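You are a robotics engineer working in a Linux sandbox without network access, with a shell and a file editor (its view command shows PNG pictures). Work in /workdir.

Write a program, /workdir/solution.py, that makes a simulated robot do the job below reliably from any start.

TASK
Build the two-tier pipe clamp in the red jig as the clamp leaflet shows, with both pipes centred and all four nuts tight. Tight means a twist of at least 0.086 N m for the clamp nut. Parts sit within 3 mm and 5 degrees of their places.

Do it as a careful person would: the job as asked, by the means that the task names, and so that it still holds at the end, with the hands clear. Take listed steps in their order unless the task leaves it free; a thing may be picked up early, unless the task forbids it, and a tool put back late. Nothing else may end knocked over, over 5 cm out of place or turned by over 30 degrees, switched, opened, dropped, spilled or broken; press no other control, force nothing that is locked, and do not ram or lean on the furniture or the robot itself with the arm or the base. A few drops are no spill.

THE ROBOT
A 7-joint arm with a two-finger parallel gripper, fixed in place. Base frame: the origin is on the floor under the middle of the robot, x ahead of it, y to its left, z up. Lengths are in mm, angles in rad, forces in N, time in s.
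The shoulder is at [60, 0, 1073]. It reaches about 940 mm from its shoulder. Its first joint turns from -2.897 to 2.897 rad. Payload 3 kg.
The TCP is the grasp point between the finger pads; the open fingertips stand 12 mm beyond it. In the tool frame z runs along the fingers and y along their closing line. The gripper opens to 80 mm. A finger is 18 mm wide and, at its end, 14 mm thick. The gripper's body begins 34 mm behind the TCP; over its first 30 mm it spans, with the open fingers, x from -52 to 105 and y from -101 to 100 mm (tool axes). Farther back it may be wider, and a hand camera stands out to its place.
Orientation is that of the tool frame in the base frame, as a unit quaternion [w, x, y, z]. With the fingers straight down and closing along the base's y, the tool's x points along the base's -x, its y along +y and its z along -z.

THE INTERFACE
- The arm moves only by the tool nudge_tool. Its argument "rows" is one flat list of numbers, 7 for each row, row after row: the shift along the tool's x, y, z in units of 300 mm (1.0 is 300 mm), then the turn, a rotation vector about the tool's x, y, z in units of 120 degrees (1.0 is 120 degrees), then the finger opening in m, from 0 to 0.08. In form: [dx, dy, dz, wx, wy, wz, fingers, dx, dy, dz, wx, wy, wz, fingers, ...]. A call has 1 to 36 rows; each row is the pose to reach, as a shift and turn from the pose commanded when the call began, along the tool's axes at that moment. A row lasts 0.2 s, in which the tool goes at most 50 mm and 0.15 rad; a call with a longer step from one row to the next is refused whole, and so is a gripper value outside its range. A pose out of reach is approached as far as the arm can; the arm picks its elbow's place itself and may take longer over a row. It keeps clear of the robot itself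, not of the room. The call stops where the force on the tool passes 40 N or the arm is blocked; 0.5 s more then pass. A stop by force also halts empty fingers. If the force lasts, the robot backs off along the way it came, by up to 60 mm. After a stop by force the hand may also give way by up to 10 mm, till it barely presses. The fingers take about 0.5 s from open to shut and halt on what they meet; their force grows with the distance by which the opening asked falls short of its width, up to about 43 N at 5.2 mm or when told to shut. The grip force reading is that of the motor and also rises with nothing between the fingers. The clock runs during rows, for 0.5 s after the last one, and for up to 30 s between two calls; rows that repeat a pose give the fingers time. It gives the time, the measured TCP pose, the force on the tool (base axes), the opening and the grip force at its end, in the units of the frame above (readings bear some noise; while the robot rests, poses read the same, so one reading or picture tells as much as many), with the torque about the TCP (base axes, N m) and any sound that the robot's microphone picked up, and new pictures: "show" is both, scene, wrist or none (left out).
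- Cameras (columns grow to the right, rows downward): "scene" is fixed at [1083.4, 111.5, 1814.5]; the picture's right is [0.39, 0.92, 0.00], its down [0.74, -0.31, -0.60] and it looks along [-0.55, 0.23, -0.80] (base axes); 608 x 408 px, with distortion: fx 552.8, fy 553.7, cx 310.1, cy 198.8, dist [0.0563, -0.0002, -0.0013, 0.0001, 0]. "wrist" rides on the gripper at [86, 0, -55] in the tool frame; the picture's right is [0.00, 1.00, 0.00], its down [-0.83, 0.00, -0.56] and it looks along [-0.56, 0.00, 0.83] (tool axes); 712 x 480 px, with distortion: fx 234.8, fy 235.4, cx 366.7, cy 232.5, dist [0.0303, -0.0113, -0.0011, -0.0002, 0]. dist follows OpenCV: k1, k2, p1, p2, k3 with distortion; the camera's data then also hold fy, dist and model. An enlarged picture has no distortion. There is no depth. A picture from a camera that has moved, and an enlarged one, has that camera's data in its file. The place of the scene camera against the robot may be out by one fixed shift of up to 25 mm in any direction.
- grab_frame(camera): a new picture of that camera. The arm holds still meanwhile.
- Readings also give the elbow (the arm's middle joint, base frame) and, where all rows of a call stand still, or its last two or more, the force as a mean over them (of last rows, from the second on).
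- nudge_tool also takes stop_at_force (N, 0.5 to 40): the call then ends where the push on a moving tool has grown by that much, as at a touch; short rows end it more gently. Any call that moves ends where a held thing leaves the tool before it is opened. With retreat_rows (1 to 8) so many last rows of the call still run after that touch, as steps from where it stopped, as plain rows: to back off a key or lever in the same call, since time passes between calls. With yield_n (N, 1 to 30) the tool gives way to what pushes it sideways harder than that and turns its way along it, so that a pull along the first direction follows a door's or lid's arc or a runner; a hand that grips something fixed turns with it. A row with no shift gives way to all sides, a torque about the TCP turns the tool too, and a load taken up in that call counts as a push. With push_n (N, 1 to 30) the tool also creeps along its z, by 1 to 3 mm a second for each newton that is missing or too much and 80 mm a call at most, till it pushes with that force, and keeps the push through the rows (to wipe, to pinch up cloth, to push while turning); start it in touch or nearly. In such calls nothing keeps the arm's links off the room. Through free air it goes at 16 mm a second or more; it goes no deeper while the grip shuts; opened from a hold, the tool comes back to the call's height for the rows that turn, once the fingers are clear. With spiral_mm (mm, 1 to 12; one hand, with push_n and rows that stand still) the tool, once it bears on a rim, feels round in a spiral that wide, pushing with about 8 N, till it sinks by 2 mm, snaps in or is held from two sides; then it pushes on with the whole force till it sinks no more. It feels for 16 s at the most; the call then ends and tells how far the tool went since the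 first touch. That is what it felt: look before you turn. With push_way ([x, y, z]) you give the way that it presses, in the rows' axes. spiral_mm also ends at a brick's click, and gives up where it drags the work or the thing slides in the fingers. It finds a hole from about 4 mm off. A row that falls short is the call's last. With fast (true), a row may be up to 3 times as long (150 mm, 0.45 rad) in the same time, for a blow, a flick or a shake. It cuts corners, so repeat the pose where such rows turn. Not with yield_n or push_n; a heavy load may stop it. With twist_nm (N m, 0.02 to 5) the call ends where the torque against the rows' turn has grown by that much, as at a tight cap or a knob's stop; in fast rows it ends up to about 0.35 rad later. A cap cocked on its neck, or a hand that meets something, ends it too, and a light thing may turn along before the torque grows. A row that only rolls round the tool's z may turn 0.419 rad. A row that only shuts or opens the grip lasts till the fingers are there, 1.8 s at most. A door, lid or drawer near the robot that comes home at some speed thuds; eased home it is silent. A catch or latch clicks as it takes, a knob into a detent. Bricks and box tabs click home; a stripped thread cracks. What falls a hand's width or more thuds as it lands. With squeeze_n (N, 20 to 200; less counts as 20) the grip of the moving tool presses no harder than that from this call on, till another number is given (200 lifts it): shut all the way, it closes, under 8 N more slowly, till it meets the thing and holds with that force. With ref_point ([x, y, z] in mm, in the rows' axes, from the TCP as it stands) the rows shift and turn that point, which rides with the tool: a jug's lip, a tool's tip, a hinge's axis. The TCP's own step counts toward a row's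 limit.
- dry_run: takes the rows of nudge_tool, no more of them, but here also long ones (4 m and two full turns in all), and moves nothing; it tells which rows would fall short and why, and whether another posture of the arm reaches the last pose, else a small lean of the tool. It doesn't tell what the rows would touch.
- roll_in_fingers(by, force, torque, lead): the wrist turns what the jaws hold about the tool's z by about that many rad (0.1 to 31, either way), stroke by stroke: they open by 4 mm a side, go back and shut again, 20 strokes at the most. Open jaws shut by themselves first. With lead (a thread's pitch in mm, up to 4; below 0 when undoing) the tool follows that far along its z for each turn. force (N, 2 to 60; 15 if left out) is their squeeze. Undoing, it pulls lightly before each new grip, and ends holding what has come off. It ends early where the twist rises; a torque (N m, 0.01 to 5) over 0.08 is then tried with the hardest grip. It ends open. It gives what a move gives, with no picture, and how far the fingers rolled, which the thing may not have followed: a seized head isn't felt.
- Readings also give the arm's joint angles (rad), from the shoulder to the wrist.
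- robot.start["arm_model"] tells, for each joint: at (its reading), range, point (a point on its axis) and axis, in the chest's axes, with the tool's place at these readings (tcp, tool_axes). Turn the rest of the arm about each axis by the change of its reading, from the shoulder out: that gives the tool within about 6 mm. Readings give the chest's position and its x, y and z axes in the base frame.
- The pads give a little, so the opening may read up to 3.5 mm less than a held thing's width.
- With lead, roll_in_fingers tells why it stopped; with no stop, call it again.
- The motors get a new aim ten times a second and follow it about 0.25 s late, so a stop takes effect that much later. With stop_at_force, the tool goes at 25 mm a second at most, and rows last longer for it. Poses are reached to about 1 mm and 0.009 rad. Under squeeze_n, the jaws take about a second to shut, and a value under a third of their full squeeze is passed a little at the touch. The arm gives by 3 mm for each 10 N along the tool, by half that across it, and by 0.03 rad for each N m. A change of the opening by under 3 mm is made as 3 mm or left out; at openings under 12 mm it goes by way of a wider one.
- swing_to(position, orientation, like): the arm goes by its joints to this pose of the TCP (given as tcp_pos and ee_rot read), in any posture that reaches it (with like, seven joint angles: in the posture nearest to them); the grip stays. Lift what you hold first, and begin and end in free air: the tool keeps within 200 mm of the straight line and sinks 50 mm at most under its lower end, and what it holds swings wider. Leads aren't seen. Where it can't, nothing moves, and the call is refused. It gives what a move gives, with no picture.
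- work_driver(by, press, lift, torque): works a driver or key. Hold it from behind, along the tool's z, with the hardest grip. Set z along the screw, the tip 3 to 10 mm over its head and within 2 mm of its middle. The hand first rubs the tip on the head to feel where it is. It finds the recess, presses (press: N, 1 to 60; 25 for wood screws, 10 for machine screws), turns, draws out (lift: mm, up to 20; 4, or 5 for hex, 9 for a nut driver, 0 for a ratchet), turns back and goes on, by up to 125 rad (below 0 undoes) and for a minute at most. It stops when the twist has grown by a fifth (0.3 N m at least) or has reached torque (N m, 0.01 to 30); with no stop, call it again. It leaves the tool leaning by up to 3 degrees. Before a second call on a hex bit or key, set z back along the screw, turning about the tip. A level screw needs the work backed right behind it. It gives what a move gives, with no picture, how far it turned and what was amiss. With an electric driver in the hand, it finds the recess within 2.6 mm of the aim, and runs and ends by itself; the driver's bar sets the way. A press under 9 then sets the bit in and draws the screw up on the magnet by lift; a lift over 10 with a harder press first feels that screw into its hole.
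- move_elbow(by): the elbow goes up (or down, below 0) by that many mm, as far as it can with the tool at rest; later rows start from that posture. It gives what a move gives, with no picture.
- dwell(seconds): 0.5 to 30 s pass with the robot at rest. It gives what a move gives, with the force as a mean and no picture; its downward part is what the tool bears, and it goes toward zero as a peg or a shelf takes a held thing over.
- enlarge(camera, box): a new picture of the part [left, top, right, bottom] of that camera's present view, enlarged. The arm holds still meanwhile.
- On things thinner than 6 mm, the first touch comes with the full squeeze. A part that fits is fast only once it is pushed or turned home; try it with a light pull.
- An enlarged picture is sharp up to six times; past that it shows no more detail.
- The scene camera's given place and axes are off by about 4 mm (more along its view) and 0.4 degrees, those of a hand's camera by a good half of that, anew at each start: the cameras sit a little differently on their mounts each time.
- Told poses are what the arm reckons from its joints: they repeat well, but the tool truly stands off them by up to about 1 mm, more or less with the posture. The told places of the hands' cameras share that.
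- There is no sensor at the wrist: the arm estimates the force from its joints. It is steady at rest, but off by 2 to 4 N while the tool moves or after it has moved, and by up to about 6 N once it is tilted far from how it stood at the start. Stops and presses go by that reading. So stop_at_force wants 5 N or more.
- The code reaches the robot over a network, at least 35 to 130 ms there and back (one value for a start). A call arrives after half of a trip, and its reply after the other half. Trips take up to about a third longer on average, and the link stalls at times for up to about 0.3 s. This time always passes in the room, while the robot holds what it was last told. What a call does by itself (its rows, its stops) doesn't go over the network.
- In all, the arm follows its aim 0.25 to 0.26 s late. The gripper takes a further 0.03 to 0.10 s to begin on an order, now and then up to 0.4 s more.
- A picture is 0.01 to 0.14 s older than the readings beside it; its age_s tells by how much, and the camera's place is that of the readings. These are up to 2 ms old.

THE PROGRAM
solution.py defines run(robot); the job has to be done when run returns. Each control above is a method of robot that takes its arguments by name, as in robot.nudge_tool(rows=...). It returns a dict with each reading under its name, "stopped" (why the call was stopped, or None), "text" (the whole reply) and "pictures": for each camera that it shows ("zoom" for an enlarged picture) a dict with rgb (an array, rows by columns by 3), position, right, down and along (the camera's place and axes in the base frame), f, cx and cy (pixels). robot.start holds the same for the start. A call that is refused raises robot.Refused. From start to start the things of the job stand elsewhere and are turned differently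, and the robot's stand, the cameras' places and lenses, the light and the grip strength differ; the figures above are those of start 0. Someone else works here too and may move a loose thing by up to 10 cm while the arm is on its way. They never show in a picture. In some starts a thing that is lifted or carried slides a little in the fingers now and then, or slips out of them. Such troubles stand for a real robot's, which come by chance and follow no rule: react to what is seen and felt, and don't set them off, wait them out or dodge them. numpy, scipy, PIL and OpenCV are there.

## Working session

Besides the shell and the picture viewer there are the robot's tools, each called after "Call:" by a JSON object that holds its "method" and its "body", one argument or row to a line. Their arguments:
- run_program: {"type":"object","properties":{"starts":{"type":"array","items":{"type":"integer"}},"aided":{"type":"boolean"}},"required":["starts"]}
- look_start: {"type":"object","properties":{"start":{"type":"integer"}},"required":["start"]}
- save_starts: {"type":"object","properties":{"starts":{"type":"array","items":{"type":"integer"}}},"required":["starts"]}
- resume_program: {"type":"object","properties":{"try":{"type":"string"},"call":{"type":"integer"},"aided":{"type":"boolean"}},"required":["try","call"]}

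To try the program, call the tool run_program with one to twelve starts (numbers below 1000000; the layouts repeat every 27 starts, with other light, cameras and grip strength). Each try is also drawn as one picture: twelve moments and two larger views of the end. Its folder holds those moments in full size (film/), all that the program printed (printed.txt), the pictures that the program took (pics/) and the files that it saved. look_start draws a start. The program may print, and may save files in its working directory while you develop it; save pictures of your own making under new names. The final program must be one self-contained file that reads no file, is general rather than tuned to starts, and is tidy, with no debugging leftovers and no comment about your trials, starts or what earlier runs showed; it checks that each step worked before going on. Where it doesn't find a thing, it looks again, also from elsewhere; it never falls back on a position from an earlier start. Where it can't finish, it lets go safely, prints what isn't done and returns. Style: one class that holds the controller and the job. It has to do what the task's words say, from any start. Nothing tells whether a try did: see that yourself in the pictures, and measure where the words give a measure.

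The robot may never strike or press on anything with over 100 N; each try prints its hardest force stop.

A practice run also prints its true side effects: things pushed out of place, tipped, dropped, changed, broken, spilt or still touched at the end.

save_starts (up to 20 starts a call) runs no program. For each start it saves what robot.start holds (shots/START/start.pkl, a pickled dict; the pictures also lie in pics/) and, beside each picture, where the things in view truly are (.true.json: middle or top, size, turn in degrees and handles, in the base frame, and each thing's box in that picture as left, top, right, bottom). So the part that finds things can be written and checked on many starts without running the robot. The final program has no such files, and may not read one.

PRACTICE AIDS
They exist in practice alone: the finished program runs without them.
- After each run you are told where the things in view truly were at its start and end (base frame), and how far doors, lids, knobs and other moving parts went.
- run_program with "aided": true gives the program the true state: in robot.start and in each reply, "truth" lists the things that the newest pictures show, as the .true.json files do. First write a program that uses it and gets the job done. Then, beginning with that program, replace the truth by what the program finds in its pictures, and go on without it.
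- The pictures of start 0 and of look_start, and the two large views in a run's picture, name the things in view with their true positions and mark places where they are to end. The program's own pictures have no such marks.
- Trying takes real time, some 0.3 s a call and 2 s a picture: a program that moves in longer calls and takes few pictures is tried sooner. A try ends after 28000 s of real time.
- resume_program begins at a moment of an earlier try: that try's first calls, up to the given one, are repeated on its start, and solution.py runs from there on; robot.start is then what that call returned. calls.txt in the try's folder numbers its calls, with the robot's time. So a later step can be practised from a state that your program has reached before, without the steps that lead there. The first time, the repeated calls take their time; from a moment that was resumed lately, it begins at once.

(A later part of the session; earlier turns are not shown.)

```bash
cd /workdir && cat src/a_geometry.py src/b_shapes.py src/c_vision.py
```

```text
"""Builds the two-tier pipe clamp in the red jig.

Every part is located by fitting its edges to enlarged pictures of the hand camera: where it lies, how it sits in
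the fingers, and where it has ended. Lengths are in mm and angles in rad; poses are 4 x 4 matrices.
"""
from itertools import product
from types import SimpleNamespace as Record

import cv2
import numpy as np
from scipy import ndimage
from scipy.spatial.transform import Rotation

X, Y, Z = np.eye(3)


# ---------------------------------------------------------------- poses

def turn(vector):
    return cv2.Rodrigues(np.array(vector, float))[0]


def turn_vector(rotation):
    return Rotation.from_matrix(rotation).as_rotvec()


def pose(position=(0, 0, 0), rotation=np.eye(3)):
    result = np.eye(4)
    result[:3, :3], result[:3, 3] = rotation, position
    return result


def inverse(frame):
    return pose(-frame[:3, :3].T @ frame[:3, 3], frame[:3, :3].T)


def apply(frame, points):
    return np.asarray(points, float) @ frame[:3, :3].T + frame[:3, 3]


def local(frame, points):
    return (np.asarray(points, float) - frame[:3, 3]) @ frame[:3, :3]


def shifted(frame, shift):
    return pose(frame[:3, 3] + shift, frame[:3, :3])


def norm(vectors):
    return np.sqrt(np.sum(np.square(vectors), axis=-1))


def unit(vectors):
    return vectors / np.maximum(norm(vectors), 1e-9)[..., None]


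def wrap(angle, period=2 * np.pi):
    return (angle + period / 2) % period - period / 2


def yaw_of(frame):
    return np.arctan2(frame[1, 0] - frame[0, 1], frame[0, 0] + frame[1, 1])


def tilt_of(frame):
    return np.arccos(np.clip(frame[2, 2], -1, 1))


def apart(a, b):
    """Distance and angle between two poses."""
    return norm(a[:3, 3] - b[:3, 3]), np.arccos(np.clip((np.sum(a[:3, :3] * b[:3, :3]) - 1) / 2, -1, 1))


def swing(source, target):
    """The shortest rotation that takes one direction to another."""
    axis = np.cross(source, target)
    return turn(unit(axis) * np.arctan2(norm(axis), source @ target))


# ---------------------------------------------------------------- shapes of the parts, each about its middle

def box_distance(points, middle, half):
    excess = np.abs(points - middle) - half
    return norm(np.maximum(excess, 0)) + np.minimum(excess.max(axis=-1), 0)


def rod_distance(points, middle, radius, half, axis=2):
    offset = points - middle
    side, end = norm(np.delete(offset, axis, axis=-1)) - radius, np.abs(offset[..., axis]) - half
    return np.hypot(np.maximum(side, 0), np.maximum(end, 0)) + np.minimum(np.maximum(side, end), 0)


def line(a, b, step=2.5):
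    """Samples of an edge: each row holds a point and the edge's direction there."""
    a, b = np.array(a, float), np.array(b, float)
    count = max(1, int(norm(b - a) / step))
    share = (np.arange(count)[:, None] + 0.5) / count
    return np.hstack([a + share * (b - a), np.tile(unit(b - a), (count, 1))])


def arc(middle, radius, u=X, v=Y, span=2 * np.pi, count=20):
    angle = (np.arange(count)[:, None] + 0.5) / count * span
    return np.hstack([middle + radius * (np.cos(angle) * u + np.sin(angle) * v), np.cos(angle) * v - np.sin(angle) * u])


def mirrored(edges):
    """Edges given for one quarter of a part, completed to the whole."""
    return np.vstack([edge * np.tile([sx, sy, 1], 2) for edge in edges for sx, sy in product((1, -1), repeat=2)])


HALF_TURNS = [np.eye(3), turn(Z * np.pi)]
HOLE_Y, HOLE_RADIUS, STUD_X = 22.5, 5.65, 50.0


def bar_shape(name, colour, height, groove=0.0, HOLE_RADIUS=HOLE_RADIUS, HOLE_Y=HOLE_Y, lift=0.0):
    """A half shell (its groove upward) or a flat plate."""
    top = height / 2
    edges = [line((14.85, 34.85, -top), (14.85, 34.85, top))]
    for z, start in ((top - 0.15, groove), (0.15 - top, 0)):
        edges += [line((0, 34.85, z), (15, 34.85, z)), line((14.85, start, z), (14.85, 35, z), 2.4),
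                  arc((0, HOLE_Y, z), HOLE_RADIUS, Y, X, np.pi, 12)]
    if groove:
        edges += [line((0, groove, top), (15, groove, top)), arc((15, 0, top + lift), groove, Y, -Z, np.pi / 2, 7)]

    def distance(points):
        result = box_distance(points, 0, (15, 35, top))
        return np.maximum(result, groove - np.hypot(points[..., 1], points[..., 2] - top)) if groove else result

    return Record(name=name, colour=colour, half=np.array([15, 35, top]), edges=mirrored(edges), rods=[], distance=distance)


def nut_shape(af=8.5, h=4.0, r1=5.0, r2=4.2, c=0.8, drop=0.7):
    edges = [arc((0, 0, s * z), radius, count=24) for s in (1, -1) for z, radius in ((h, r1), (h - c, r2))]
    w = af / np.sqrt(3)
    side = np.vstack([line((af, w, drop - h), (af, w, h - drop), 1.5)]
                     + [line((af, a * w, s * (h - drop * a * a)), (af, b * w, s * (h - drop * b * b)), 1.1)
                        for s in (1, -1) for a, b in ((-1, -1 / 3), (-1 / 3, 1 / 3), (1 / 3, 1))])
    sixths = [turn(Z * k * np.pi / 3) for k in range(6)]
    edges += [np.hstack([side[:, :3] @ r.T, side[:, 3:] @ r.T]) for r in sixths]
    flats = np.array([r[:, 0] for r in sixths[:3]])

    def distance(points):
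        outside = np.maximum(np.abs(points @ flats.T).max(axis=-1) - af, np.abs(points[..., 2]) - h)
        bore = r2 + np.maximum(np.abs(points[..., 2]) - h + c, 0)
        return np.maximum(outside, np.minimum(bore, r1) - norm(points[..., :2]))

    return Record(name="nut", colour="steel", half=np.array([8.5, 9.8, 4]), edges=np.vstack(edges), rods=[], distance=distance)


def stud_plate_shape(t=4.6, r0=3.4, r1=4.9, c=1.6, sx=50.0, sy=22.5, top=48.0, rs=4.8):
    edges = [line((0, 30, z), (65, 30, z), 4) for z in (-48, t - 48)] + [line((65, 0, z), (65, 30, z), 4) for z in (-48, t - 48)]
    edges += [arc((sx, sy, top), r0, count=24), arc((sx, sy, top - c), r1, count=24)]

    def distance(points):
        quarter = np.concatenate([np.abs(points[..., :2]), points[..., 2:]], axis=-1)
        return np.minimum(box_distance(points, (0, 0, t / 2 - 48), (65, 30, t / 2)), rod_distance(quarter, (sx, sy, -c / 2), 5, 48 - c / 2))

    rods = [((a * sx, b * sy, 27), (a * sx, b * sy, 45), rs) for a, b in product((1, -1), repeat=2)]
    return Record(name="stud plate", colour="steel", half=np.array([65, 30, 48]), edges=mirrored(edges), rods=rods, distance=distance)


def jig_shape(bx=77.7, by=43.6, zb=-3.8, zf=6.8, xi=65.7, yi=30.65, xo=71.9, yo=36.0, x0=36.1, zl=-10.5):
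    edges = [line((0, by, z), (76, by, z), 3) for z in (zl, zb)] + [line((bx, 0, z), (bx, 42, z), 3) for z in (zl, zb)]
    edges += [line((37, yi, 11), (65, yi, 11)), line((37, yo, 11), (71, yo, 11)), line((xi, 0, 11), (xi, 30, 11)), line((xo, 0, 11), (xo, 36, 11)),
              line((37, yi, zf), (65, yi, zf)), line((xi, 0, zf), (xi, 30, zf)), line((x0, 0, zf), (x0, 30, zf)), line((x0, 31, 11), (x0, 36, 11))]

    def distance(points):
        quarter = np.concatenate([np.abs(points[..., :2]), points[..., 2:]], axis=-1)
        ends = np.maximum(box_distance(quarter, ((x0 + xo) / 2, 0, 0), ((xo - x0) / 2, yo, 11)), -box_distance(points, (0, 0, zf + 10), (xi, yi, 10)))
        return np.minimum(ends, box_distance(points, (0, 0, (zb + zl) / 2), (bx, by, (zb - zl) / 2)))

    return Record(name="jig", colour="red", half=np.array([78, 44, 11]), edges=mirrored(edges), rods=[], distance=distance)


def pipe_shape(name, radius, wall=2.0):
    """A pipe along x."""
    edges = [arc((end, 0, 0), r, Y, Z, count=30) for end in (85, -85) for r in (radius, radius - wall)]
    return Record(name=name, colour="steel", half=np.array([85, radius, radius]), edges=np.vstack(edges),
                  rods=[((-84, 0, 0), (84, 0, 0), radius)], distance=lambda points: rod_distance(points, 0, radius, 85, 0))


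# ---------------------------------------------------------------- pictures and the fitting of shapes to them

def make_view(picture, correction=np.eye(4)):
    """A picture with its camera; the correction turns the told pose of the camera into the measured one."""
    told = pose(picture["position"], Rotation.from_matrix(
        np.column_stack([picture[axis] for axis in ("right", "down", "along")])).as_matrix())
    rgb = np.ascontiguousarray(picture["rgb"], np.uint8)
    focal = np.array([picture["f"], picture.get("fy", picture["f"])])
    centre = np.array([picture["cx"], picture["cy"]]) - PIXEL_MIDDLE
    if picture.get("dist") is not None:
        matrix = np.array([[focal[0], 0, centre[0]], [0, focal[1], centre[1]], [0, 0, 1]])
        rgb = cv2.undistort(rgb, matrix, np.array(picture["dist"], float))
    tone = np.log(cv2.GaussianBlur(rgb.astype(np.float32), (0, 0), 0.9) + 40)
    return Record(rgb=rgb, tone=tone, told=told, camera=told @ correction, focal=focal, centre=centre,
                  size=np.array(rgb.shape[1::-1]), screens=[], maps={})


PIXEL_MIDDLE = 0.5


def project(view, points):
    seen = local(view.camera, points)
    return seen[..., :2] / np.maximum(seen[..., 2:], 1.0) * view.focal + view.centre


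def rays(view, pixels):
    plane = (np.asarray(pixels, float) - view.centre) / view.focal
    return unit(np.concatenate([plane, np.ones_like(plane[..., :1])], axis=-1) @ view.camera[:3, :3].T)


def on_level(view, pixels, height):
    way, eye = rays(view, pixels), view.camera[:3, 3]
    return eye + way * (height - eye[2]) / np.minimum(way[..., 2:], -1e-3)


def in_picture(view, pixels, margin=3):
    return np.all((pixels >= margin) & (pixels < view.size - margin), axis=-1)


def pixels_per_mm(view, point):
    return view.focal[0] / max(local(view.camera, point)[2], 20.0)


def sample(image, pixels):
    return cv2.remap(image, pixels.astype(np.float32), None, cv2.INTER_LINEAR, borderMode=cv2.BORDER_REPLICATE)


def visible_edges(view, shape, frame):
    """The edge points of a shape that the camera can see: their places, pixels and normals in the picture."""
    eye = local(frame, view.camera[:3, 3])
    edges = [shape.edges]
    for a, b, radius in shape.rods:
        axis = unit(np.subtract(b, a))
        out = eye - a - (eye - a) @ axis * axis
        near = min(radius / max(norm(out), 1e-6), 1.0)
        for side in (1, -1):
            offset = radius * (near * unit(out) + side * np.sqrt(1 - near ** 2) * np.cross(axis, unit(out)))
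            edges.append(line(a + offset, b + offset))
    edges = np.vstack(edges)
    steps = np.array([0.7, 1.5, 3, 5, 8, 12, 18, 26, 36])[:, None, None]
    edges = edges[shape.distance(edges[:, :3] + steps * unit(eye - edges[:, :3])).min(axis=0) > -0.05]
    points, ways = apply(frame, edges[:, :3]), edges[:, 3:] @ frame[:3, :3].T
    pixels = project(view, points)
    keep = in_picture(view, pixels)
    if view.screens:
        steps = np.array([1, 3, 6, 10, 15, 21, 28, 36, 45, 55, 66, 78])[:, None, None]
        path = points + steps * unit(view.camera[:3, 3] - points)
        for distance, where in view.screens:
            keep &= distance(local(where, path)).min(axis=0) > 0
    along = unit(project(view, points + 0.1 * ways) - pixels)
    return points[keep], pixels[keep], along[keep, ::-1] * (1, -1)


def find_edges(view, pixels, normals, reach):
    """For each pixel, the offset along its normal to the likeliest edge in the picture, and how sure that is."""
    span = int(np.ceil(reach)) + 2
    offsets = np.arange(-span, span + 1)
    across = pixels[:, None] + offsets[:, None] * normals[:, None]
    along = normals[:, None, ::-1] * (1, -1)
    profile = sum(sample(view.tone, across + k * along) for k in (-2, -1, 0, 1, 2)) / 5
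    change = profile[:, 2:] - profile[:, :-2]
    grey = change.mean(axis=-1)
    slope = np.hypot(grey, norm(change - grey[..., None]))
    before, middle, after = slope[:, :-2], slope[:, 1:-1], slope[:, 2:]
    sure = np.where((middle >= before) & (middle > after), middle ** 2 / (middle ** 2 + 0.025 ** 2), 0)
    merit = sure * middle ** 0.25 * np.exp(-0.5 * (offsets[2:-2] / (0.8 * reach)) ** 2)
    best = np.arange(len(pixels)), merit.argmax(axis=1)
    bend = np.minimum(before[best] - 2 * middle[best] + after[best], -1e-9)
    return offsets[2:-2][best[1]] + np.clip(0.5 * (before[best] - after[best]) / bend, -0.5, 0.5), sure[best]


def edge_equations(view, shape, frame, reach_mm):
    """Edge points, how far their pixels are off, their weights, and how each pixel follows a shift of its point."""
    points, pixels, normals = visible_edges(view, shape, frame)
    if len(points) < 8:
        return np.zeros((0, 3)), np.zeros(0), np.zeros(0), np.zeros((0, 3)), np.zeros(0)
    reach = np.clip(reach_mm * pixels_per_mm(view, frame[:3, 3]), 2.0, 40.0)
    offset, sure = find_edges(view, pixels, normals, reach)
    seen = local(view.camera, points)
    lateral = normals * view.focal / seen[:, 2:]
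    slope = np.column_stack([lateral, -np.sum(lateral * seen[:, :2], axis=1) / seen[:, 2]])
    return points, offset, sure, slope @ view.camera[:3, :3].T, np.full(len(points), reach)


def robust_step(jacobian, offset, sure, reach, stiffness, pull):
    """Least squares that disregards stray edges; the stiffness holds the step toward the pull."""
    step = np.zeros(jacobian.shape[1])
    for share in (1.0, 0.6, 0.4, 0.3, 0.3):
        weight = sure / (1 + ((offset - jacobian @ step) / np.maximum(share * reach, 1.0)) ** 2) ** 2
        weighted = jacobian.T * (weight / np.maximum(reach / 2, 1) ** 2)
        step = np.linalg.solve(weighted @ jacobian + stiffness, weighted @ offset + stiffness @ pull)
    return step


def nudged(frame, step):
    return pose(frame[:3, 3] + step[:3], turn(step[3:]) @ frame[:3, :3])


FREE = (10, 10, 10, 0.3, 0.3, 0.3)
LEVEL = (10, 10, 10, 0.0003, 0.0003, 0.3)
RESTING = (10, 10, 0.05, 0.0003, 0.0003, 0.3)


def fit(views, shape, guess, slack=FREE, reaches=(3, 2, 1.2, 0.7, 0.4, 0.3)):
    """The pose near the guess whose edges match the pictures best, and the share of edges that match."""
    frame, stiffness = guess, np.diag(1 / np.square(slack))
    for reach_mm in reaches:
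        points, offset, sure, slope, reach = map(
            np.concatenate, zip(*(edge_equations(view, shape, frame, reach_mm) for view in views)))
        if len(points) < 12:
            return guess, 0.0
        jacobian = np.hstack([slope, np.cross(points - frame[:3, 3], slope)])
        pull = np.r_[guess[:3, 3] - frame[:3, 3], turn_vector(guess[:3, :3] @ frame[:3, :3].T)]
        step = robust_step(jacobian, offset, sure, reach, stiffness, pull)
        frame = nudged(frame, step)
    return frame, float(np.mean(sure * np.exp(-0.5 * ((offset - jacobian @ step) / (0.5 * reach)) ** 2)))


def calibrate(sightings, correction):
    """Finds how the camera truly sits on the hand, from things that were each seen from several sides."""
    size = 6 * (len(sightings) + 1)
    stiffness = np.diag(1 / np.square((1, 1, 1, 0.002, 0.002, 0.002) + FREE * len(sightings)))
    for reach_mm in (6, 5, 4, 3, 2, 1.5, 1, 0.7, 0.7):
        rows = []
        for index, thing in enumerate(sightings, 1):
            for view in thing.views:
                view.camera = view.told @ correction
                points, offset, sure, slope, reach = edge_equations(view, thing.shape, thing.frame, reach_mm)
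                own = slope @ view.camera[:3, :3]
                jacobian = np.zeros((len(points), size))
                jacobian[:, :6] = -np.hstack([own, np.cross(local(view.camera, points), own)])
                jacobian[:, 6 * index:6 * index + 6] = np.hstack([slope, np.cross(points - thing.frame[:3, 3], slope)])
                rows.append((jacobian, offset, sure, reach))
        pull = np.zeros(size)
        pull[:6] = -np.r_[correction[:3, 3], turn_vector(correction[:3, :3])]
        step = robust_step(*map(np.concatenate, zip(*rows)), stiffness, pull).reshape(-1, 6)
        correction = correction @ nudged(np.eye(4), step[0])
        for thing, change in zip(sightings, step[1:]):
            thing.frame = nudged(thing.frame, change)
    for view in (view for thing in sightings for view in thing.views):
        view.camera = view.told @ correction
    return correction
```

```bash
cd /workdir && cat dev/collect.py dev/fake.py
```

```text
import pickle
DOWN = np.diag([-1.0, 1, -1])
CORNERS = np.array(list(product((1, -1), repeat=3)))
def hand_pose(position, heading, lean=(0, 0, 0), pitch=0.0):
    return pose(position, turn(lean) @ turn(Z * heading) @ DOWN @ turn(Y * pitch))
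class B:
    def __init__(self, robot):
        self.robot = robot; self.read(robot.start); self.aim = self.tool; self.opening = 80.0
        self.wide = make_view(robot.start["pictures"]["wrist"])
        self.mount = inverse(self.tool) @ self.wide.told
        self.shoulder = np.add(robot.start["chest position"], robot.start["arm_model"]["point"][0])
        self.log=[]
    def read(self, reply):
        w, *xyz = reply["ee_rot"]
        self.reply, self.tool = reply, pose(reply["tcp_pos"], Rotation.from_quat([*xyz, w]).as_matrix())
    def bearing(self, point):
        return np.arctan2(*(point - self.shoulder)[1::-1])
    def wrist_turn(self, tool):
        return wrap(yaw_of(tool[:3, :3] @ DOWN) - self.bearing(tool[:3, 3]) - np.pi / 4)
    def stretch(self, tool):
        x, y, z = local(tool, self.shoulder)
        return np.hypot(z + 207, np.hypot(x, y) - 88)
    def between(self, a, b, step):
        heading = [self.wrist_turn(t) + self.bearing(t[:3, 3]) + np.pi / 4 for t in (a, b)]
        lean = [turn_vector(swing(Z, -t[:3, 2])) for t in (a, b)]
        angle = abs(heading[1] - heading[0]) + norm(lean[1] - lean[0])
        count = int(max(apart(a, b)[0] / step, angle / 0.145)) + 1
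        return [hand_pose(*((1 - s) * p + s * q for p, q in ((a[:3, 3], b[:3, 3]), heading, lean)))
                for s in np.arange(1, count + 1) / count]
    def move(self, target, opening=None, hold=1):
        if opening is not None: self.opening=opening
        path = self.between(self.aim, target, 45) + [target] * hold
        for k in range(0,len(path),20):
            rows=[]
            for p in path[k:k+20]:
                d=inverse(self.aim)@p; rows+=[*(d[:3,3]/300),*(turn_vector(d[:3,:3])/np.radians(120)),self.opening/1000]
            self.read(self.robot.nudge_tool(rows=[float(x) for x in rows])); self.aim=p
        self.log.append((target[:3,3],self.tool[:3,3]-target[:3,3],self.stretch(target),self.wrist_turn(target),self.reply['joint angles'],self.reply['stopped']))
        if apart(self.aim,self.tool)[0]>3: self.aim=self.tool
    def look(self, points):
        self.wide.camera = self.tool @ self.mount
        size = self.wide.size
        px = np.clip(project(self.wide, points), 0, size); low, high = px.min(0), px.max(0)
        span = size * np.clip(max((high - low) / size), 1 / 6, 1)
        corner = np.clip((low + high - span) / 2, 0, size - span)
        p=self.robot.enlarge(camera="wrist", box=[int(v) for v in (*corner, *(corner + span))])["pictures"]["zoom"]
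        p['tool']=self.tool; p['q']=self.reply['joint angles']; return p
    def viewpoint(self, point, distance, headings):
        outward = turn(Z * self.bearing(point)) @ X
        best = []
        for heading, lean, slant in product(headings, (0, 0.2, 0.4, 0.6, 0.8), (0, .15,.3,-.15,-.3)):
            tool = hand_pose((0, 0, 0), heading, np.cross(outward, Z) * lean, 0.22)
            sight = unit(tool[:3, :3] @ (-np.sin(0.22), 0, np.cos(0.22))+slant*outward)
            if not -0.32<(sight@tool[:3,0])<-0.12: continue
            tool[:3, 3] = point - distance * sight - tool[:3, :3] @ self.mount[:3, 3]
            if self.stretch(tool) < 700 and abs(self.wrist_turn(tool)) < 2.7 and norm((tool[:3, 3] - self.shoulder)[:2]) > 300:
                best.append((np.arccos(-sight[2]) + 0.05 * abs(self.wrist_turn(tool) - self.wrist_turn(self.aim)), tool))
        return min(best, key=lambda option: option[0])[1]
def run(robot):
    b=B(robot); t=robot.start['truth']; things=list(t)
    def note(r):
        for x in r or []:
            if not any(y['name']==x['name'] and np.linalg.norm(np.array(y['centre'])-x['centre'])<5 for y in things): things.append(x)
    def wide():
        r=robot.grab_frame(camera='wrist'); note(r.get('truth')); return r['pictures']['wrist']
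    TT=lambda x: pose(x['centre'],turn(Z*np.radians(x['yaw'])))
    jig=TT(t[0]); board=TT(t[1])@pose((0,-110,-58)); yaw=yaw_of(board); c=jig[:3,3]; az=b.bearing(c)
    out=dict(board=board,cal=[],tiles=[],wides=[],mount=b.mount)
    b.move(b.viewpoint(c,380,az+np.arange(-1.5,1.6,0.25))); out['first']=wide()
    for dy in (-1.3,0.6,2.5):
        b.move(hand_pose(c+170*Z,az+dy),0 if dy<0 else 80,2)
        if dy<0: out['finger']=b.look(apply(b.tool,CORNERS*(12,18,14)+3*Z)); b.move(b.aim,80)
        out['cal'].append(b.look(apply(jig,CORNERS*(84,50,17))))
    for x,y in ((-290,115),(0,115),(290,115),(290,-105),(0,-105),(-290,-105)):
        b.move(b.viewpoint(apply(board,(x,y,0)),300,yaw+np.array([-1,1])*np.pi/2))
        out['tiles'].append(b.look(apply(board,(x,y,0)+CORNERS*(165,122,0))))
        if x>=0 and y>0 or x>0: out['wides'].append(wide())
    out['things']=things; out['log']=b.log
    pickle.dump(out,open('data.pkl','wb'))
"""kinematics-only stand-in for the robot: catches plain bugs before a real try"""
import pickle, json, numpy as np, sys
from scipy.spatial.transform import Rotation as R
class Fake:
    class Refused(Exception): pass
    def __init__(s,n):
        s.start=pickle.load(open(f'/workdir/shots/{n}/start.pkl','rb')); s.start['truth']=json.load(open(f'/workdir/shots/{n}/pics/000_scene.true.json'))['things']
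        q=s.start['ee_rot']; s.p=np.array(s.start['tcp_pos']); s.R=R.from_quat([*q[1:],q[0]]); s.t=0
    def nudge_tool(s,rows,**k):
        r=np.array(rows).reshape(-1,7); assert len(r)<=36
        P=np.vstack([[0,0,0],r[:,:3]*300]); W=R.from_rotvec(np.vstack([[0,0,0],r[:,3:6]*np.radians(120)]))
        assert np.linalg.norm(np.diff(P,axis=0),axis=1).max()<=50 and (W[:-1].inv()*W[1:]).magnitude().max()<=0.15
        s.p=s.p+s.R.apply(P[-1]); s.R=s.R*W[-1]; q=s.R.as_quat(); s.t+=len(r)*.2+.6
        return {**s.start,'tcp_pos':list(s.p),'ee_rot':[q[3],*q[:3]]}
    def enlarge(s,camera,box): return {'pictures':{'zoom':dict(s.start['pictures']['wrist'])}}
    def grab_frame(s,camera): return s.start
```

Call:
{"method": "run_program", "body": {
  "starts": [0,1,2,3,4,5,6,7,8,9,10,11],
  "aided": true
}}

```text
start 0: the program ran to its end; ended at 35 s after 26 calls; force stops 0; side effects: none; picture: runs/012_start0/film.png
truly, at the start (base frame, mm): red clamp jig middle [347.0, 474.0, 760.0], turned 3.0 degrees; stud plate middle [342.0, 584.0, 807.0], turned 3.0 degrees; green half shell middle [218.0, 357.0, 759.0], turned 3.0 degrees; thick steel pipe middle [353.0, 359.0, 761.0], turned -88.0 degrees; green half shell middle [213.0, 462.0, 759.0], turned 3.0 degrees; gold spacer plate middle [488.0, 371.0, 759.0], turned 3.0 degrees; gold spacer plate middle [548.0, 374.0, 759.0], turned 3.0 degrees; black half shell middle [98.0, 449.0, 757.0], turned 104.0 degrees; black half shell middle [6.0, 419.0, 748.0], turned -13.0 degrees; thin steel pipe middle [532.0, 593.0, 758.0], turned 93.0 degrees; black half shell middle [207.0, 567.0, 757.0], turned 3.0 degrees; black half shell middle [148.0, 564.0, 757.0], turned 3.0 degrees; silver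 cover plate middle [483.0, 471.0, 760.0], turned 3.0 degrees; silver cover plate middle [543.0, 474.0, 760.0], turned 3.0 degrees; clamp nut middle [643.0, 550.0, 748.0], turned -12.0 degrees; clamp nut middle [590.0, 652.0, 749.0], turned -106.0 degrees
truly, at the end (base frame, mm): red clamp jig middle [347.0, 474.0, 760.0], turned 3.0 degrees; stud plate middle [342.0, 584.0, 807.0], turned 3.0 degrees; green half shell middle [218.0, 357.0, 759.0], turned 3.0 degrees; green half shell middle [167.0, 299.0, 758.0], turned 14.0 degrees; thick steel pipe middle [353.0, 359.0, 761.0], turned -88.0 degrees; green half shell middle [98.0, 351.0, 759.0], turned 3.0 degrees; green half shell middle [213.0, 462.0, 759.0], turned 3.0 degrees; gold spacer plate middle [488.0, 371.0, 759.0], turned 3.0 degrees; gold spacer plate middle [548.0, 374.0, 759.0], turned 3.0 degrees; black half shell middle [98.0, 449.0, 757.0], turned 104.0 degrees; black half shell middle [6.0, 419.0, 748.0], turned -13.0 degrees; thin steel pipe middle [532.0, 593.0, 758.0], turned 93.0 degrees; black half shell middle [207.0, 567.0, 757.0], turned 3.0 degrees; black half shell middle [148.0, 564.0, 757.0], turned 3.0 degrees; silver cover plate middle [483.0, 471.0, 760.0], turned 3.0 degrees; silver cover plate middle [543.0, 474.0, 760.0], turned 3.0 degrees

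start 1: the program ran to its end; ended at 34 s after 26 calls; force stops 0; side effects: none; picture: runs/012_start1/film.png
truly, at the start (base frame, mm): red clamp jig middle [574.0, 37.0, 760.0], turned -51.0 degrees; stud plate middle [660.0, 105.0, 807.0], turned -51.0 degrees; green half shell middle [398.0, 100.0, 759.0], turned -66.0 degrees; green half shell middle [337.0, 261.0, 750.0], turned -80.0 degrees; thick steel pipe middle [484.0, -35.0, 761.0], turned -142.0 degrees; green half shell middle [329.0, 167.0, 759.0], turned -51.0 degrees; green half shell middle [486.0, 139.0, 759.0], turned -51.0 degrees; gold spacer plate middle [573.0, -138.0, 759.0], turned -51.0 degrees; gold spacer plate middle [610.0, -184.0, 759.0], turned -51.0 degrees; black half shell middle [448.0, 186.0, 757.0], turned -51.0 degrees; black half shell middle [533.0, 422.0, 748.0], turned -1.0 degrees; thin steel pipe middle [779.0, -43.0, 758.0], turned 39.0 degrees; black half shell middle [568.0, 204.0, 757.0], turned -51.0 degrees; black half shell middle [530.0, 251.0, 757.0], turned -51.0 degrees; silver cover plate middle [651.0, -75.0, 760.0], turned -51.0 degrees; silver cover plate middle [688.0, -122.0, 760.0], turned -51.0 degrees
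truly, at the end (base frame, mm): red clamp jig middle [574.0, 37.0, 760.0], turned -51.0 degrees; stud plate middle [660.0, 105.0, 807.0], turned -51.0 degrees; green half shell middle [398.0, 100.0, 759.0], turned -66.0 degrees; green half shell middle [337.0, 261.0, 750.0], turned -80.0 degrees; thick steel pipe middle [484.0, -35.0, 761.0], turned -142.0 degrees; green half shell middle [329.0, 167.0, 759.0], turned -51.0 degrees; green half shell middle [486.0, 139.0, 759.0], turned -51.0 degrees; gold spacer plate middle [573.0, -138.0, 759.0], turned -51.0 degrees; gold spacer plate middle [610.0, -184.0, 759.0], turned -51.0 degrees; black half shell middle [448.0, 186.0, 757.0], turned -51.0 degrees; black half shell middle [533.0, 422.0, 748.0], turned -1.0 degrees; thin steel pipe middle [779.0, -43.0, 758.0], turned 39.0 degrees; black half shell middle [568.0, 204.0, 757.0], turned -51.0 degrees; black half shell middle [530.0, 251.0, 757.0], turned -51.0 degrees; silver cover plate middle [651.0, -75.0, 760.0], turned -51.0 degrees; silver cover plate middle [688.0, -122.0, 760.0], turned -51.0 degrees

start 2: the program ran to its end; ended at 33 s after 26 calls; force stops 0; side effects: none; picture: runs/012_start2/film.png
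truly, at the start (base frame, mm): red clamp jig middle [376.0, 487.0, 760.0], turned -1.0 degrees; stud plate middle [378.0, 597.0, 807.0], turned -1.0 degrees; green half shell middle [240.0, 379.0, 759.0], turned -1.0 degrees; green half shell middle [180.0, 380.0, 759.0], turned -1.0 degrees; thick steel pipe middle [375.0, 372.0, 761.0], turned -91.0 degrees; green half shell middle [120.0, 381.0, 759.0], turned -1.0 degrees; green half shell middle [241.0, 484.0, 759.0], turned -1.0 degrees; gold spacer plate middle [510.0, 375.0, 759.0], turned -1.0 degrees; gold spacer plate middle [570.0, 375.0, 759.0], turned -1.0 degrees; black half shell middle [181.0, 485.0, 757.0], turned -1.0 degrees; black half shell middle [123.0, 546.0, 757.0], turned -155.0 degrees; thin steel pipe middle [568.0, 595.0, 758.0], turned 89.0 degrees; black half shell middle [243.0, 589.0, 757.0], turned -1.0 degrees; black half shell middle [183.0, 590.0, 757.0], turned -1.0 degrees; silver cover plate middle [511.0, 475.0, 760.0], turned -1.0 degrees; silver cover plate middle [571.0, 475.0, 760.0], turned -1.0 degrees
truly, at the end (base frame, mm): red clamp jig middle [376.0, 487.0, 760.0], turned -1.0 degrees; stud plate middle [378.0, 597.0, 807.0], turned -1.0 degrees; green half shell middle [240.0, 379.0, 759.0], turned -1.0 degrees; green half shell middle [180.0, 380.0, 759.0], turned -1.0 degrees; thick steel pipe middle [375.0, 372.0, 761.0], turned -91.0 degrees; green half shell middle [120.0, 381.0, 759.0], turned -1.0 degrees; green half shell middle [241.0, 484.0, 759.0], turned -1.0 degrees; gold spacer plate middle [510.0, 375.0, 759.0], turned -1.0 degrees; gold spacer plate middle [570.0, 375.0, 759.0], turned -1.0 degrees; black half shell middle [181.0, 485.0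, 757.0], turned -1.0 degrees; black half shell middle [123.0, 546.0, 757.0], turned -155.0 degrees; thin steel pipe middle [568.0, 595.0, 758.0], turned 89.0 degrees; black half shell middle [243.0, 589.0, 757.0], turned -1.0 degrees; black half shell middle [183.0, 590.0, 757.0], turned -1.0 degrees; silver cover plate middle [511.0, 475.0, 760.0], turned -1.0 degrees; silver cover plate middle [571.0, 475.0, 760.0], turned -1.0 degrees

start 3: the program ran to its end; ended at 33 s after 26 calls; force stops 0; side effects: none; picture: runs/012_start3/film.png
truly, at the start (base frame, mm): red clamp jig middle [250.0, 650.0, 760.0], turned 6.0 degrees; stud plate middle [239.0, 760.0, 807.0], turned 6.0 degrees; green half shell middle [126.0, 537.0, 759.0], turned 6.0 degrees; green half shell middle [-55.0, 759.0, 759.0], turned -116.0 degrees; thick steel pipe middle [261.0, 536.0, 761.0], turned -85.0 degrees; green half shell middle [6.0, 516.0, 759.0], turned 6.0 degrees; green half shell middle [116.0, 632.0, 759.0], turned 6.0 degrees; gold spacer plate middle [395.0, 554.0, 759.0], turned 6.0 degrees; gold spacer plate middle [454.0, 560.0, 759.0], turned 6.0 degrees; black half shell middle [-10.0, 664.0, 757.0], turned 145.0 degrees; black half shell middle [-95.0, 470.0, 748.0], turned 8.0 degrees; thin steel pipe middle [428.0, 778.0, 758.0], turned 96.0 degrees; black half shell middle [106.0, 737.0, 757.0], turned 6.0 degrees; black half shell middle [46.0, 731.0, 757.0], turned 6.0 degrees; silver cover plate middle [385.0, 653.0, 760.0], turned 6.0 degrees; silver cover plate middle [445.0, 659.0, 760.0], turned 6.0 degrees
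truly, at the end (base frame, mm): red clamp jig middle [250.0, 650.0, 760.0], turned 6.0 degrees; stud plate middle [239.0, 760.0, 807.0], turned 6.0 degrees; green half shell middle [126.0, 537.0, 759.0], turned 6.0 degrees; green half shell middle [-55.0, 759.0, 759.0], turned -116.0 degrees; thick steel pipe middle [261.0, 536.0, 761.0], turned -85.0 degrees; green half shell middle [6.0, 516.0, 759.0], turned 6.0 degrees; green half shell middle [116.0, 632.0, 759.0], turned 6.0 degrees; gold spacer plate middle [395.0, 554.0, 759.0], turned 6.0 degrees; gold spacer plate middle [454.0, 560.0, 759.0], turned 6.0 degrees; black half shell middle [-10.0, 664.0, 757.0], turned 145.0 degrees; black half shell middle [-95.0, 470.0, 748.0], turned 8.0 degrees; thin steel pipe middle [428.0, 778.0, 758.0], turned 96.0 degrees; black half shell middle [106.0, 737.0, 757.0], turned 6.0 degrees; black half shell middle [46.0, 731.0, 757.0], turned 6.0 degrees; silver cover plate middle [385.0, 653.0, 760.0], turned 6.0 degrees; silver cover plate middle [445.0, 659.0, 760.0], turned 6.0 degrees

start 4: the program ran to its end; ended at 32 s after 26 calls; force stops 0; side effects: none; picture: runs/012_start4/film.png
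truly, at the start (base frame, mm): red clamp jig middle [203.0, 595.0, 760.0], turned 6.0 degrees; stud plate middle [191.0, 704.0, 807.0], turned 6.0 degrees; green half shell middle [80.0, 471.0, 759.0], turned 6.0 degrees; green half shell middle [20.0, 465.0, 759.0], turned 6.0 degrees; thick steel pipe middle [215.0, 480.0, 761.0], turned -85.0 degrees; green half shell middle [-39.0, 459.0, 759.0], turned 6.0 degrees; green half shell middle [69.0, 575.0, 759.0], turned 6.0 degrees; gold spacer plate middle [348.0, 499.0, 759.0], turned 6.0 degrees; gold spacer plate middle [408.0, 506.0, 759.0], turned 6.0 degrees; black half shell middle [-147.0, 504.0, 748.0], turned -15.0 degrees; black half shell middle [-131.0, 409.0, 748.0], turned -99.0 degrees; thin steel pipe middle [380.0, 724.0, 758.0], turned 96.0 degrees; black half shell middle [58.0, 680.0, 757.0], turned 6.0 degrees; black half shell middle [-2.0, 674.0, 757.0], turned 6.0 degrees; silver cover plate middle [338.0, 599.0, 760.0], turned 6.0 degrees; silver cover plate middle [398.0, 605.0, 760.0], turned 6.0 degrees
truly, at the end (base frame, mm): red clamp jig middle [203.0, 595.0, 760.0], turned 6.0 degrees; stud plate middle [191.0, 704.0, 807.0], turned 6.0 degrees; green half shell middle [80.0, 471.0, 759.0], turned 6.0 degrees; green half shell middle [20.0, 465.0, 759.0], turned 6.0 degrees; thick steel pipe middle [215.0, 480.0, 761.0], turned -85.0 degrees; green half shell middle [-39.0, 459.0, 759.0], turned 6.0 degrees; green half shell middle [69.0, 575.0, 759.0], turned 6.0 degrees; gold spacer plate middle [348.0, 499.0, 759.0], turned 6.0 degrees; gold spacer plate middle [408.0, 506.0, 759.0], turned 6.0 degrees; black half shell middle [-147.0, 504.0, 748.0], turned -15.0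 degrees; black half shell middle [-131.0, 409.0, 748.0], turned -99.0 degrees; thin steel pipe middle [380.0, 724.0, 758.0], turned 96.0 degrees; black half shell middle [58.0, 680.0, 757.0], turned 6.0 degrees; black half shell middle [-2.0, 674.0, 757.0], turned 6.0 degrees; silver cover plate middle [338.0, 599.0, 760.0], turned 6.0 degrees; silver cover plate middle [398.0, 605.0, 760.0], turned 6.0 degrees

start 5: the program ran to its end; ended at 32 s after 26 calls; force stops 0; side effects: none; picture: runs/012_start5/film.png
truly, at the start (base frame, mm): red clamp jig middle [237.0, 441.0, 760.0], turned -1.0 degrees; stud plate middle [239.0, 551.0, 807.0], turned -1.0 degrees; green half shell middle [101.0, 333.0, 759.0], turned -1.0 degrees; green half shell middle [-112.0, 392.0, 750.0], turned -15.0 degrees; thick steel pipe middle [236.0, 326.0, 761.0], turned -91.0 degrees; green half shell middle [-19.0, 335.0, 759.0], turned -1.0 degrees; green half shell middle [102.0, 438.0, 759.0], turned -1.0 degrees; gold spacer plate middle [371.0, 329.0, 759.0], turned -1.0 degrees; gold spacer plate middle [431.0, 329.0, 759.0], turned -1.0 degrees; black half shell middle [55.0, 348.0, 757.0], turned 5.0 degrees; black half shell middle [-93.0, 308.0, 752.0], turned -70.0 degrees; thin steel pipe middle [429.0, 549.0, 758.0], turned 89.0 degrees; black half shell middle [104.0, 543.0, 757.0], turned -1.0 degrees; black half shell middle [44.0, 544.0, 757.0], turned -1.0 degrees; silver cover plate middle [372.0, 429.0, 760.0], turned -1.0 degrees; silver cover plate middle [432.0, 428.0, 760.0], turned -1.0 degrees
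truly, at the end (base frame, mm): red clamp jig middle [237.0, 441.0, 760.0], turned -1.0 degrees; stud plate middle [239.0, 551.0, 807.0], turned -1.0 degrees; green half shell middle [101.0, 333.0, 759.0], turned -1.0 degrees; green half shell middle [-112.0, 392.0, 750.0], turned -15.0 degrees; thick steel pipe middle [236.0, 326.0, 761.0], turned -91.0 degrees; green half shell middle [-19.0, 335.0, 759.0], turned -1.0 degrees; green half shell middle [102.0, 438.0, 759.0], turned -1.0 degrees; gold spacer plate middle [371.0, 329.0, 759.0], turned -1.0 degrees; gold spacer plate middle [431.0, 329.0, 759.0], turned -1.0 degrees; black half shell middle [55.0, 348.0, 757.0], turned 5.0 degrees; black half shell middle [-93.0, 308.0, 752.0], turned -70.0 degrees; thin steel pipe middle [429.0, 549.0, 758.0], turned 89.0 degrees; black half shell middle [104.0, 543.0, 757.0], turned -1.0 degrees; black half shell middle [44.0, 544.0, 757.0], turned -1.0 degrees; silver cover plate middle [372.0, 429.0, 760.0], turned -1.0 degrees; silver cover plate middle [432.0, 428.0, 760.0], turned -1.0 degrees

start 6: the program ran to its end; ended at 33 s after 26 calls; force stops 0; side effects: none; picture: runs/012_start6/film.png
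truly, at the start (base frame, mm): red clamp jig middle [450.0, 528.0, 760.0], turned -43.0 degrees; stud plate middle [525.0, 608.0, 807.0], turned -43.0 degrees; green half shell middle [222.0, 504.0, 755.0], turned 47.0 degrees; green half shell middle [261.0, 663.0, 759.0], turned 82.0 degrees; thick steel pipe middle [371.0, 444.0, 761.0], turned -134.0 degrees; green half shell middle [188.0, 622.0, 759.0], turned -43.0 degrees; green half shell middle [348.0, 616.0, 759.0], turned -43.0 degrees; gold spacer plate middle [473.0, 355.0, 759.0], turned -43.0 degrees; gold spacer plate middle [517.0, 314.0, 759.0], turned -43.0 degrees; black half shell middle [166.0, 737.0, 748.0], turned 107.0 degrees; black half shell middle [296.0, 782.0, 757.0], turned 86.0 degrees; thin steel pipe middle [664.0, 478.0, 758.0], turned 47.0 degrees; black half shell middle [420.0, 693.0, 757.0], turned -43.0 degrees; black half shell middle [376.0, 734.0, 757.0], turned -43.0 degrees; silver cover plate middle [542.0, 428.0, 760.0], turned -43.0 degrees; silver cover plate middle [585.0, 387.0, 760.0], turned -43.0 degrees
truly, at the end (base frame, mm): red clamp jig middle [450.0, 528.0, 760.0], turned -43.0 degrees; stud plate middle [525.0, 608.0, 807.0], turned -43.0 degrees; green half shell middle [222.0, 504.0, 755.0], turned 47.0 degrees; green half shell middle [261.0, 663.0, 759.0], turned 82.0 degrees; thick steel pipe middle [371.0, 444.0, 761.0], turned -134.0 degrees; green half shell middle [188.0, 622.0, 759.0], turned -43.0 degrees; green half shell middle [348.0, 616.0, 759.0], turned -43.0 degrees; gold spacer plate middle [473.0, 355.0, 759.0], turned -43.0 degrees; gold spacer plate middle [517.0, 314.0, 759.0], turned -43.0 degrees; black half shell middle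 [166.0, 737.0, 748.0], turned 107.0 degrees; black half shell middle [296.0, 782.0, 757.0], turned 86.0 degrees; thin steel pipe middle [664.0, 478.0, 758.0], turned 47.0 degrees; black half shell middle [420.0, 693.0, 757.0], turned -43.0 degrees; black half shell middle [376.0, 734.0, 757.0], turned -43.0 degrees; silver cover plate middle [542.0, 428.0, 760.0], turned -43.0 degrees; silver cover plate middle [585.0, 387.0, 760.0], turned -43.0 degrees

start 7: the program ran to its end; ended at 33 s after 26 calls; force stops 0; side effects: none; picture: runs/012_start7/film.png
truly, at the start (base frame, mm): red clamp jig middle [201.0, 488.0, 760.0], turned 6.0 degrees; stud plate middle [190.0, 597.0, 807.0], turned 6.0 degrees; green half shell middle [76.0, 337.0, 759.0], turned -84.0 degrees; green half shell middle [-161.0, 359.0, 750.0], turned -61.0 degrees; thick steel pipe middle [213.0, 373.0, 761.0], turned -85.0 degrees; green half shell middle [-41.0, 352.0, 759.0], turned 6.0 degrees; green half shell middle [67.0, 469.0, 759.0], turned 6.0 degrees; gold spacer plate middle [347.0, 392.0, 759.0], turned 6.0 degrees; gold spacer plate middle [407.0, 398.0, 759.0], turned 6.0 degrees; black half shell middle [-66.0, 551.0, 757.0], turned -140.0 degrees; black half shell middle [-99.0, 451.0, 755.0], turned -94.0 degrees; thin steel pipe middle [379.0, 617.0, 758.0], turned 96.0 degrees; black half shell middle [57.0, 573.0, 757.0], turned 6.0 degrees; black half shell middle [-3.0, 567.0, 757.0], turned 6.0 degrees; silver cover plate middle [337.0, 492.0, 760.0], turned 6.0 degrees; silver cover plate middle [396.0, 498.0, 760.0], turned 6.0 degrees
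truly, at the end (base frame, mm): red clamp jig middle [201.0, 488.0, 760.0], turned 6.0 degrees; stud plate middle [190.0, 597.0, 807.0], turned 6.0 degrees; green half shell middle [76.0, 337.0, 759.0], turned -84.0 degrees; green half shell middle [-161.0, 359.0, 750.0], turned -61.0 degrees; thick steel pipe middle [213.0, 373.0, 761.0], turned -85.0 degrees; green half shell middle [-41.0, 352.0, 759.0], turned 6.0 degrees; green half shell middle [67.0, 469.0, 759.0], turned 6.0 degrees; gold spacer plate middle [347.0, 392.0, 759.0], turned 6.0 degrees; gold spacer plate middle [407.0, 398.0, 759.0], turned 6.0 degrees; black half shell middle [-66.0, 551.0, 757.0], turned -140.0 degrees; black half shell middle [-99.0, 451.0, 755.0], turned -94.0 degrees; thin steel pipe middle [379.0, 617.0, 758.0], turned 96.0 degrees; black half shell middle [57.0, 573.0, 757.0], turned 6.0 degrees; black half shell middle [-3.0, 567.0, 757.0], turned 6.0 degrees; silver cover plate middle [337.0, 492.0, 760.0], turned 6.0 degrees; silver cover plate middle [396.0, 498.0, 760.0], turned 6.0 degrees

start 8: the program ran to its end; ended at 32 s after 26 calls; force stops 0; side effects: none; picture: runs/012_start8/film.png
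truly, at the start (base frame, mm): red clamp jig middle [238.0, 542.0, 760.0], turned 176.0 degrees; stud plate middle [212.0, 657.0, 807.0], turned 6.0 degrees; green half shell middle [104.0, 403.0, 759.0], turned -129.0 degrees; green half shell middle [29.0, 399.0, 759.0], turned -176.0 degrees; thick steel pipe middle [237.0, 433.0, 761.0], turned -84.0 degrees; green half shell middle [-17.0, 410.0, 759.0], turned 6.0 degrees; green half shell middle [90.0, 528.0, 759.0], turned 6.0 degrees; gold spacer plate middle [370.0, 453.0, 759.0], turned 6.0 degrees; gold spacer plate middle [430.0, 459.0, 759.0], turned 6.0 degrees; black half shell middle [-73.0, 654.0, 757.0], turned 77.0 degrees; black half shell middle [18.0, 527.0, 757.0], turned 143.0 degrees; thin steel pipe middle [401.0, 678.0, 758.0], turned 96.0 degrees; black half shell middle [79.0, 632.0, 757.0], turned 6.0 degrees; black half shell middle [19.0, 626.0, 757.0], turned 6.0 degrees; silver cover plate middle [359.0, 552.0, 760.0], turned 6.0 degrees; silver cover plate middle [419.0, 559.0, 760.0], turned 6.0 degrees
truly, at the end (base frame, mm): red clamp jig middle [238.0, 542.0, 760.0], turned 176.0 degrees; stud plate middle [212.0, 657.0, 807.0], turned 6.0 degrees; green half shell middle [104.0, 403.0, 759.0], turned -129.0 degrees; green half shell middle [29.0, 399.0, 759.0], turned -176.0 degrees; thick steel pipe middle [237.0, 433.0, 761.0], turned -84.0 degrees; green half shell middle [-17.0, 410.0, 759.0], turned 6.0 degrees; green half shell middle [90.0, 528.0, 759.0], turned 6.0 degrees; gold spacer plate middle [370.0, 453.0, 759.0], turned 6.0 degrees; gold spacer plate middle [430.0, 459.0, 759.0], turned 6.0 degrees; black half shell middle [-73.0, 654.0, 757.0],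 turned 77.0 degrees; black half shell middle [18.0, 527.0, 757.0], turned 143.0 degrees; thin steel pipe middle [401.0, 678.0, 758.0], turned 96.0 degrees; black half shell middle [79.0, 632.0, 757.0], turned 6.0 degrees; black half shell middle [19.0, 626.0, 757.0], turned 6.0 degrees; silver cover plate middle [359.0, 552.0, 760.0], turned 6.0 degrees; silver cover plate middle [419.0, 559.0, 760.0], turned 6.0 degrees

start 9: the program ran to its end; ended at 32 s after 26 calls; force stops 0; side effects: none; picture: runs/012_start9/film.png
truly, at the start (base frame, mm): red clamp jig middle [185.0, 471.0, 760.0], turned 6.0 degrees; stud plate middle [174.0, 581.0, 807.0], turned 6.0 degrees; green half shell middle [124.0, 295.0, 756.0], turned 98.0 degrees; green half shell middle [-126.0, 335.0, 750.0], turned -150.0 degrees; thick steel pipe middle [198.0, 357.0, 761.0], turned -84.0 degrees; green half shell middle [-56.0, 334.0, 759.0], turned 6.0 degrees; green half shell middle [52.0, 452.0, 759.0], turned 6.0 degrees; gold spacer plate middle [332.0, 377.0, 759.0], turned 6.0 degrees; gold spacer plate middle [391.0, 383.0, 759.0], turned 6.0 degrees; black half shell middle [9.0, 353.0, 757.0], turned 155.0 degrees; black half shell middle [-134.0, 474.0, 753.0], turned 119.0 degrees; thin steel pipe middle [362.0, 601.0, 758.0], turned 96.0 degrees; black half shell middle [40.0, 556.0, 757.0], turned 6.0 degrees; black half shell middle [-19.0, 550.0, 757.0], turned 6.0 degrees; silver cover plate middle [321.0, 476.0, 760.0], turned 6.0 degrees; silver cover plate middle [380.0, 483.0, 760.0], turned 6.0 degrees
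truly, at the end (base frame, mm): red clamp jig middle [185.0, 471.0, 760.0], turned 6.0 degrees; stud plate middle [174.0, 581.0, 807.0], turned 6.0 degrees; green half shell middle [124.0, 295.0, 756.0], turned 98.0 degrees; green half shell middle [-126.0, 335.0, 750.0], turned -150.0 degrees; thick steel pipe middle [198.0, 357.0, 761.0], turned -84.0 degrees; green half shell middle [-56.0, 334.0, 759.0], turned 6.0 degrees; green half shell middle [52.0, 452.0, 759.0], turned 6.0 degrees; gold spacer plate middle [332.0, 377.0, 759.0], turned 6.0 degrees; gold spacer plate middle [391.0, 383.0, 759.0], turned 6.0 degrees; black half shell middle [9.0, 353.0, 757.0], turned 155.0 degrees; black half shell middle [-134.0, 474.0, 753.0], turned 119.0 degrees; thin steel pipe middle [362.0, 601.0, 758.0], turned 96.0 degrees; black half shell middle [40.0, 556.0, 757.0], turned 6.0 degrees; black half shell middle [-19.0, 550.0, 757.0], turned 6.0 degrees; silver cover plate middle [321.0, 476.0, 760.0], turned 6.0 degrees; silver cover plate middle [380.0, 483.0, 760.0], turned 6.0 degrees

start 10: the program ran to its end; ended at 32 s after 26 calls; force stops 0; side effects: none; picture: runs/012_start10/film.png
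truly, at the start (base frame, mm): red clamp jig middle [331.0, 527.0, 760.0], turned -41.0 degrees; stud plate middle [404.0, 610.0, 807.0], turned -41.0 degrees; green half shell middle [157.0, 533.0, 759.0], turned -41.0 degrees; green half shell middle [139.0, 587.0, 759.0], turned 149.0 degrees; thick steel pipe middle [256.0, 440.0, 761.0], turned -132.0 degrees; green half shell middle [67.0, 612.0, 759.0], turned -41.0 degrees; green half shell middle [226.0, 612.0, 759.0], turned -41.0 degrees; gold spacer plate middle [361.0, 355.0, 759.0], turned -41.0 degrees; gold spacer plate middle [406.0, 316.0, 759.0], turned -41.0 degrees; black half shell middle [177.0, 805.0, 754.0], turned 132.0 degrees; black half shell middle [2.0, 681.0, 748.0], turned 139.0 degrees; thin steel pipe middle [547.0, 485.0, 758.0], turned 49.0 degrees; black half shell middle [295.0, 691.0, 757.0], turned -41.0 degrees; black half shell middle [250.0, 730.0, 757.0], turned -41.0 degrees; silver cover plate middle [426.0, 431.0, 760.0], turned -41.0 degrees; silver cover plate middle [472.0, 391.0, 760.0], turned -41.0 degrees
truly, at the end (base frame, mm): red clamp jig middle [331.0, 527.0, 760.0], turned -41.0 degrees; stud plate middle [404.0, 610.0, 807.0], turned -41.0 degrees; green half shell middle [157.0, 533.0, 759.0], turned -41.0 degrees; green half shell middle [139.0, 587.0, 759.0], turned 149.0 degrees; thick steel pipe middle [256.0, 440.0, 761.0], turned -132.0 degrees; green half shell middle [67.0, 612.0, 759.0], turned -41.0 degrees; green half shell middle [226.0, 612.0, 759.0], turned -41.0 degrees; gold spacer plate middle [361.0, 355.0, 759.0], turned -41.0 degrees; gold spacer plate middle [406.0, 316.0, 759.0], turned -41.0 degrees; black half shell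 middle [177.0, 805.0, 754.0], turned 132.0 degrees; black half shell middle [2.0, 681.0, 748.0], turned 139.0 degrees; thin steel pipe middle [547.0, 485.0, 758.0], turned 49.0 degrees; black half shell middle [295.0, 691.0, 757.0], turned -41.0 degrees; black half shell middle [250.0, 730.0, 757.0], turned -41.0 degrees; silver cover plate middle [426.0, 431.0, 760.0], turned -41.0 degrees; silver cover plate middle [472.0, 391.0, 760.0], turned -41.0 degrees

start 11: the program ran to its end; ended at 33 s after 26 calls; force stops 0; side effects: none; picture: runs/012_start11/film.png
truly, at the start (base frame, mm): red clamp jig middle [384.0, 426.0, 760.0], turned -7.0 degrees; stud plate middle [397.0, 535.0, 807.0], turned -7.0 degrees; green half shell middle [236.0, 333.0, 759.0], turned -7.0 degrees; green half shell middle [155.0, 562.0, 759.0], turned 171.0 degrees; thick steel pipe middle [370.0, 312.0, 761.0], turned -97.0 degrees; green half shell middle [117.0, 348.0, 759.0], turned -7.0 degrees; green half shell middle [249.0, 437.0, 759.0], turned -7.0 degrees; gold spacer plate middle [504.0, 300.0, 759.0], turned -7.0 degrees; gold spacer plate middle [564.0, 293.0, 759.0], turned -7.0 degrees; black half shell middle [137.0, 460.0, 757.0], turned -93.0 degrees; black half shell middle [94.0, 558.0, 753.0], turned -2.0 degrees; thin steel pipe middle [585.0, 512.0, 758.0], turned 83.0 degrees; black half shell middle [262.0, 542.0, 757.0], turned -7.0 degrees; black half shell middle [202.0, 549.0, 757.0], turned -7.0 degrees; silver cover plate middle [516.0, 400.0, 760.0], turned -7.0 degrees; silver cover plate middle [576.0, 392.0, 760.0], turned -7.0 degrees
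truly, at the end (base frame, mm): red clamp jig middle [384.0, 426.0, 760.0], turned -7.0 degrees; stud plate middle [397.0, 535.0, 807.0], turned -7.0 degrees; green half shell middle [236.0, 333.0, 759.0], turned -7.0 degrees; green half shell middle [155.0, 562.0, 759.0], turned 171.0 degrees; thick steel pipe middle [370.0, 312.0, 761.0], turned -97.0 degrees; green half shell middle [117.0, 348.0, 759.0], turned -7.0 degrees; green half shell middle [249.0, 437.0, 759.0], turned -7.0 degrees; gold spacer plate middle [504.0, 300.0, 759.0], turned -7.0 degrees; gold spacer plate middle [564.0, 293.0, 759.0], turned -7.0 degrees; black half shell middle [137.0, 460.0, 757.0], turned -93.0 degrees; black half shell middle [94.0, 558.0, 753.0], turned -2.0 degrees; thin steel pipe middle [585.0, 512.0, 758.0], turned 83.0 degrees; black half shell middle [262.0, 542.0, 757.0], turned -7.0 degrees; black half shell middle [202.0, 549.0, 757.0], turned -7.0 degrees; silver cover plate middle [516.0, 400.0, 760.0], turned -7.0 degrees; silver cover plate middle [576.0, 392.0, 760.0], turned -7.0 degrees
```

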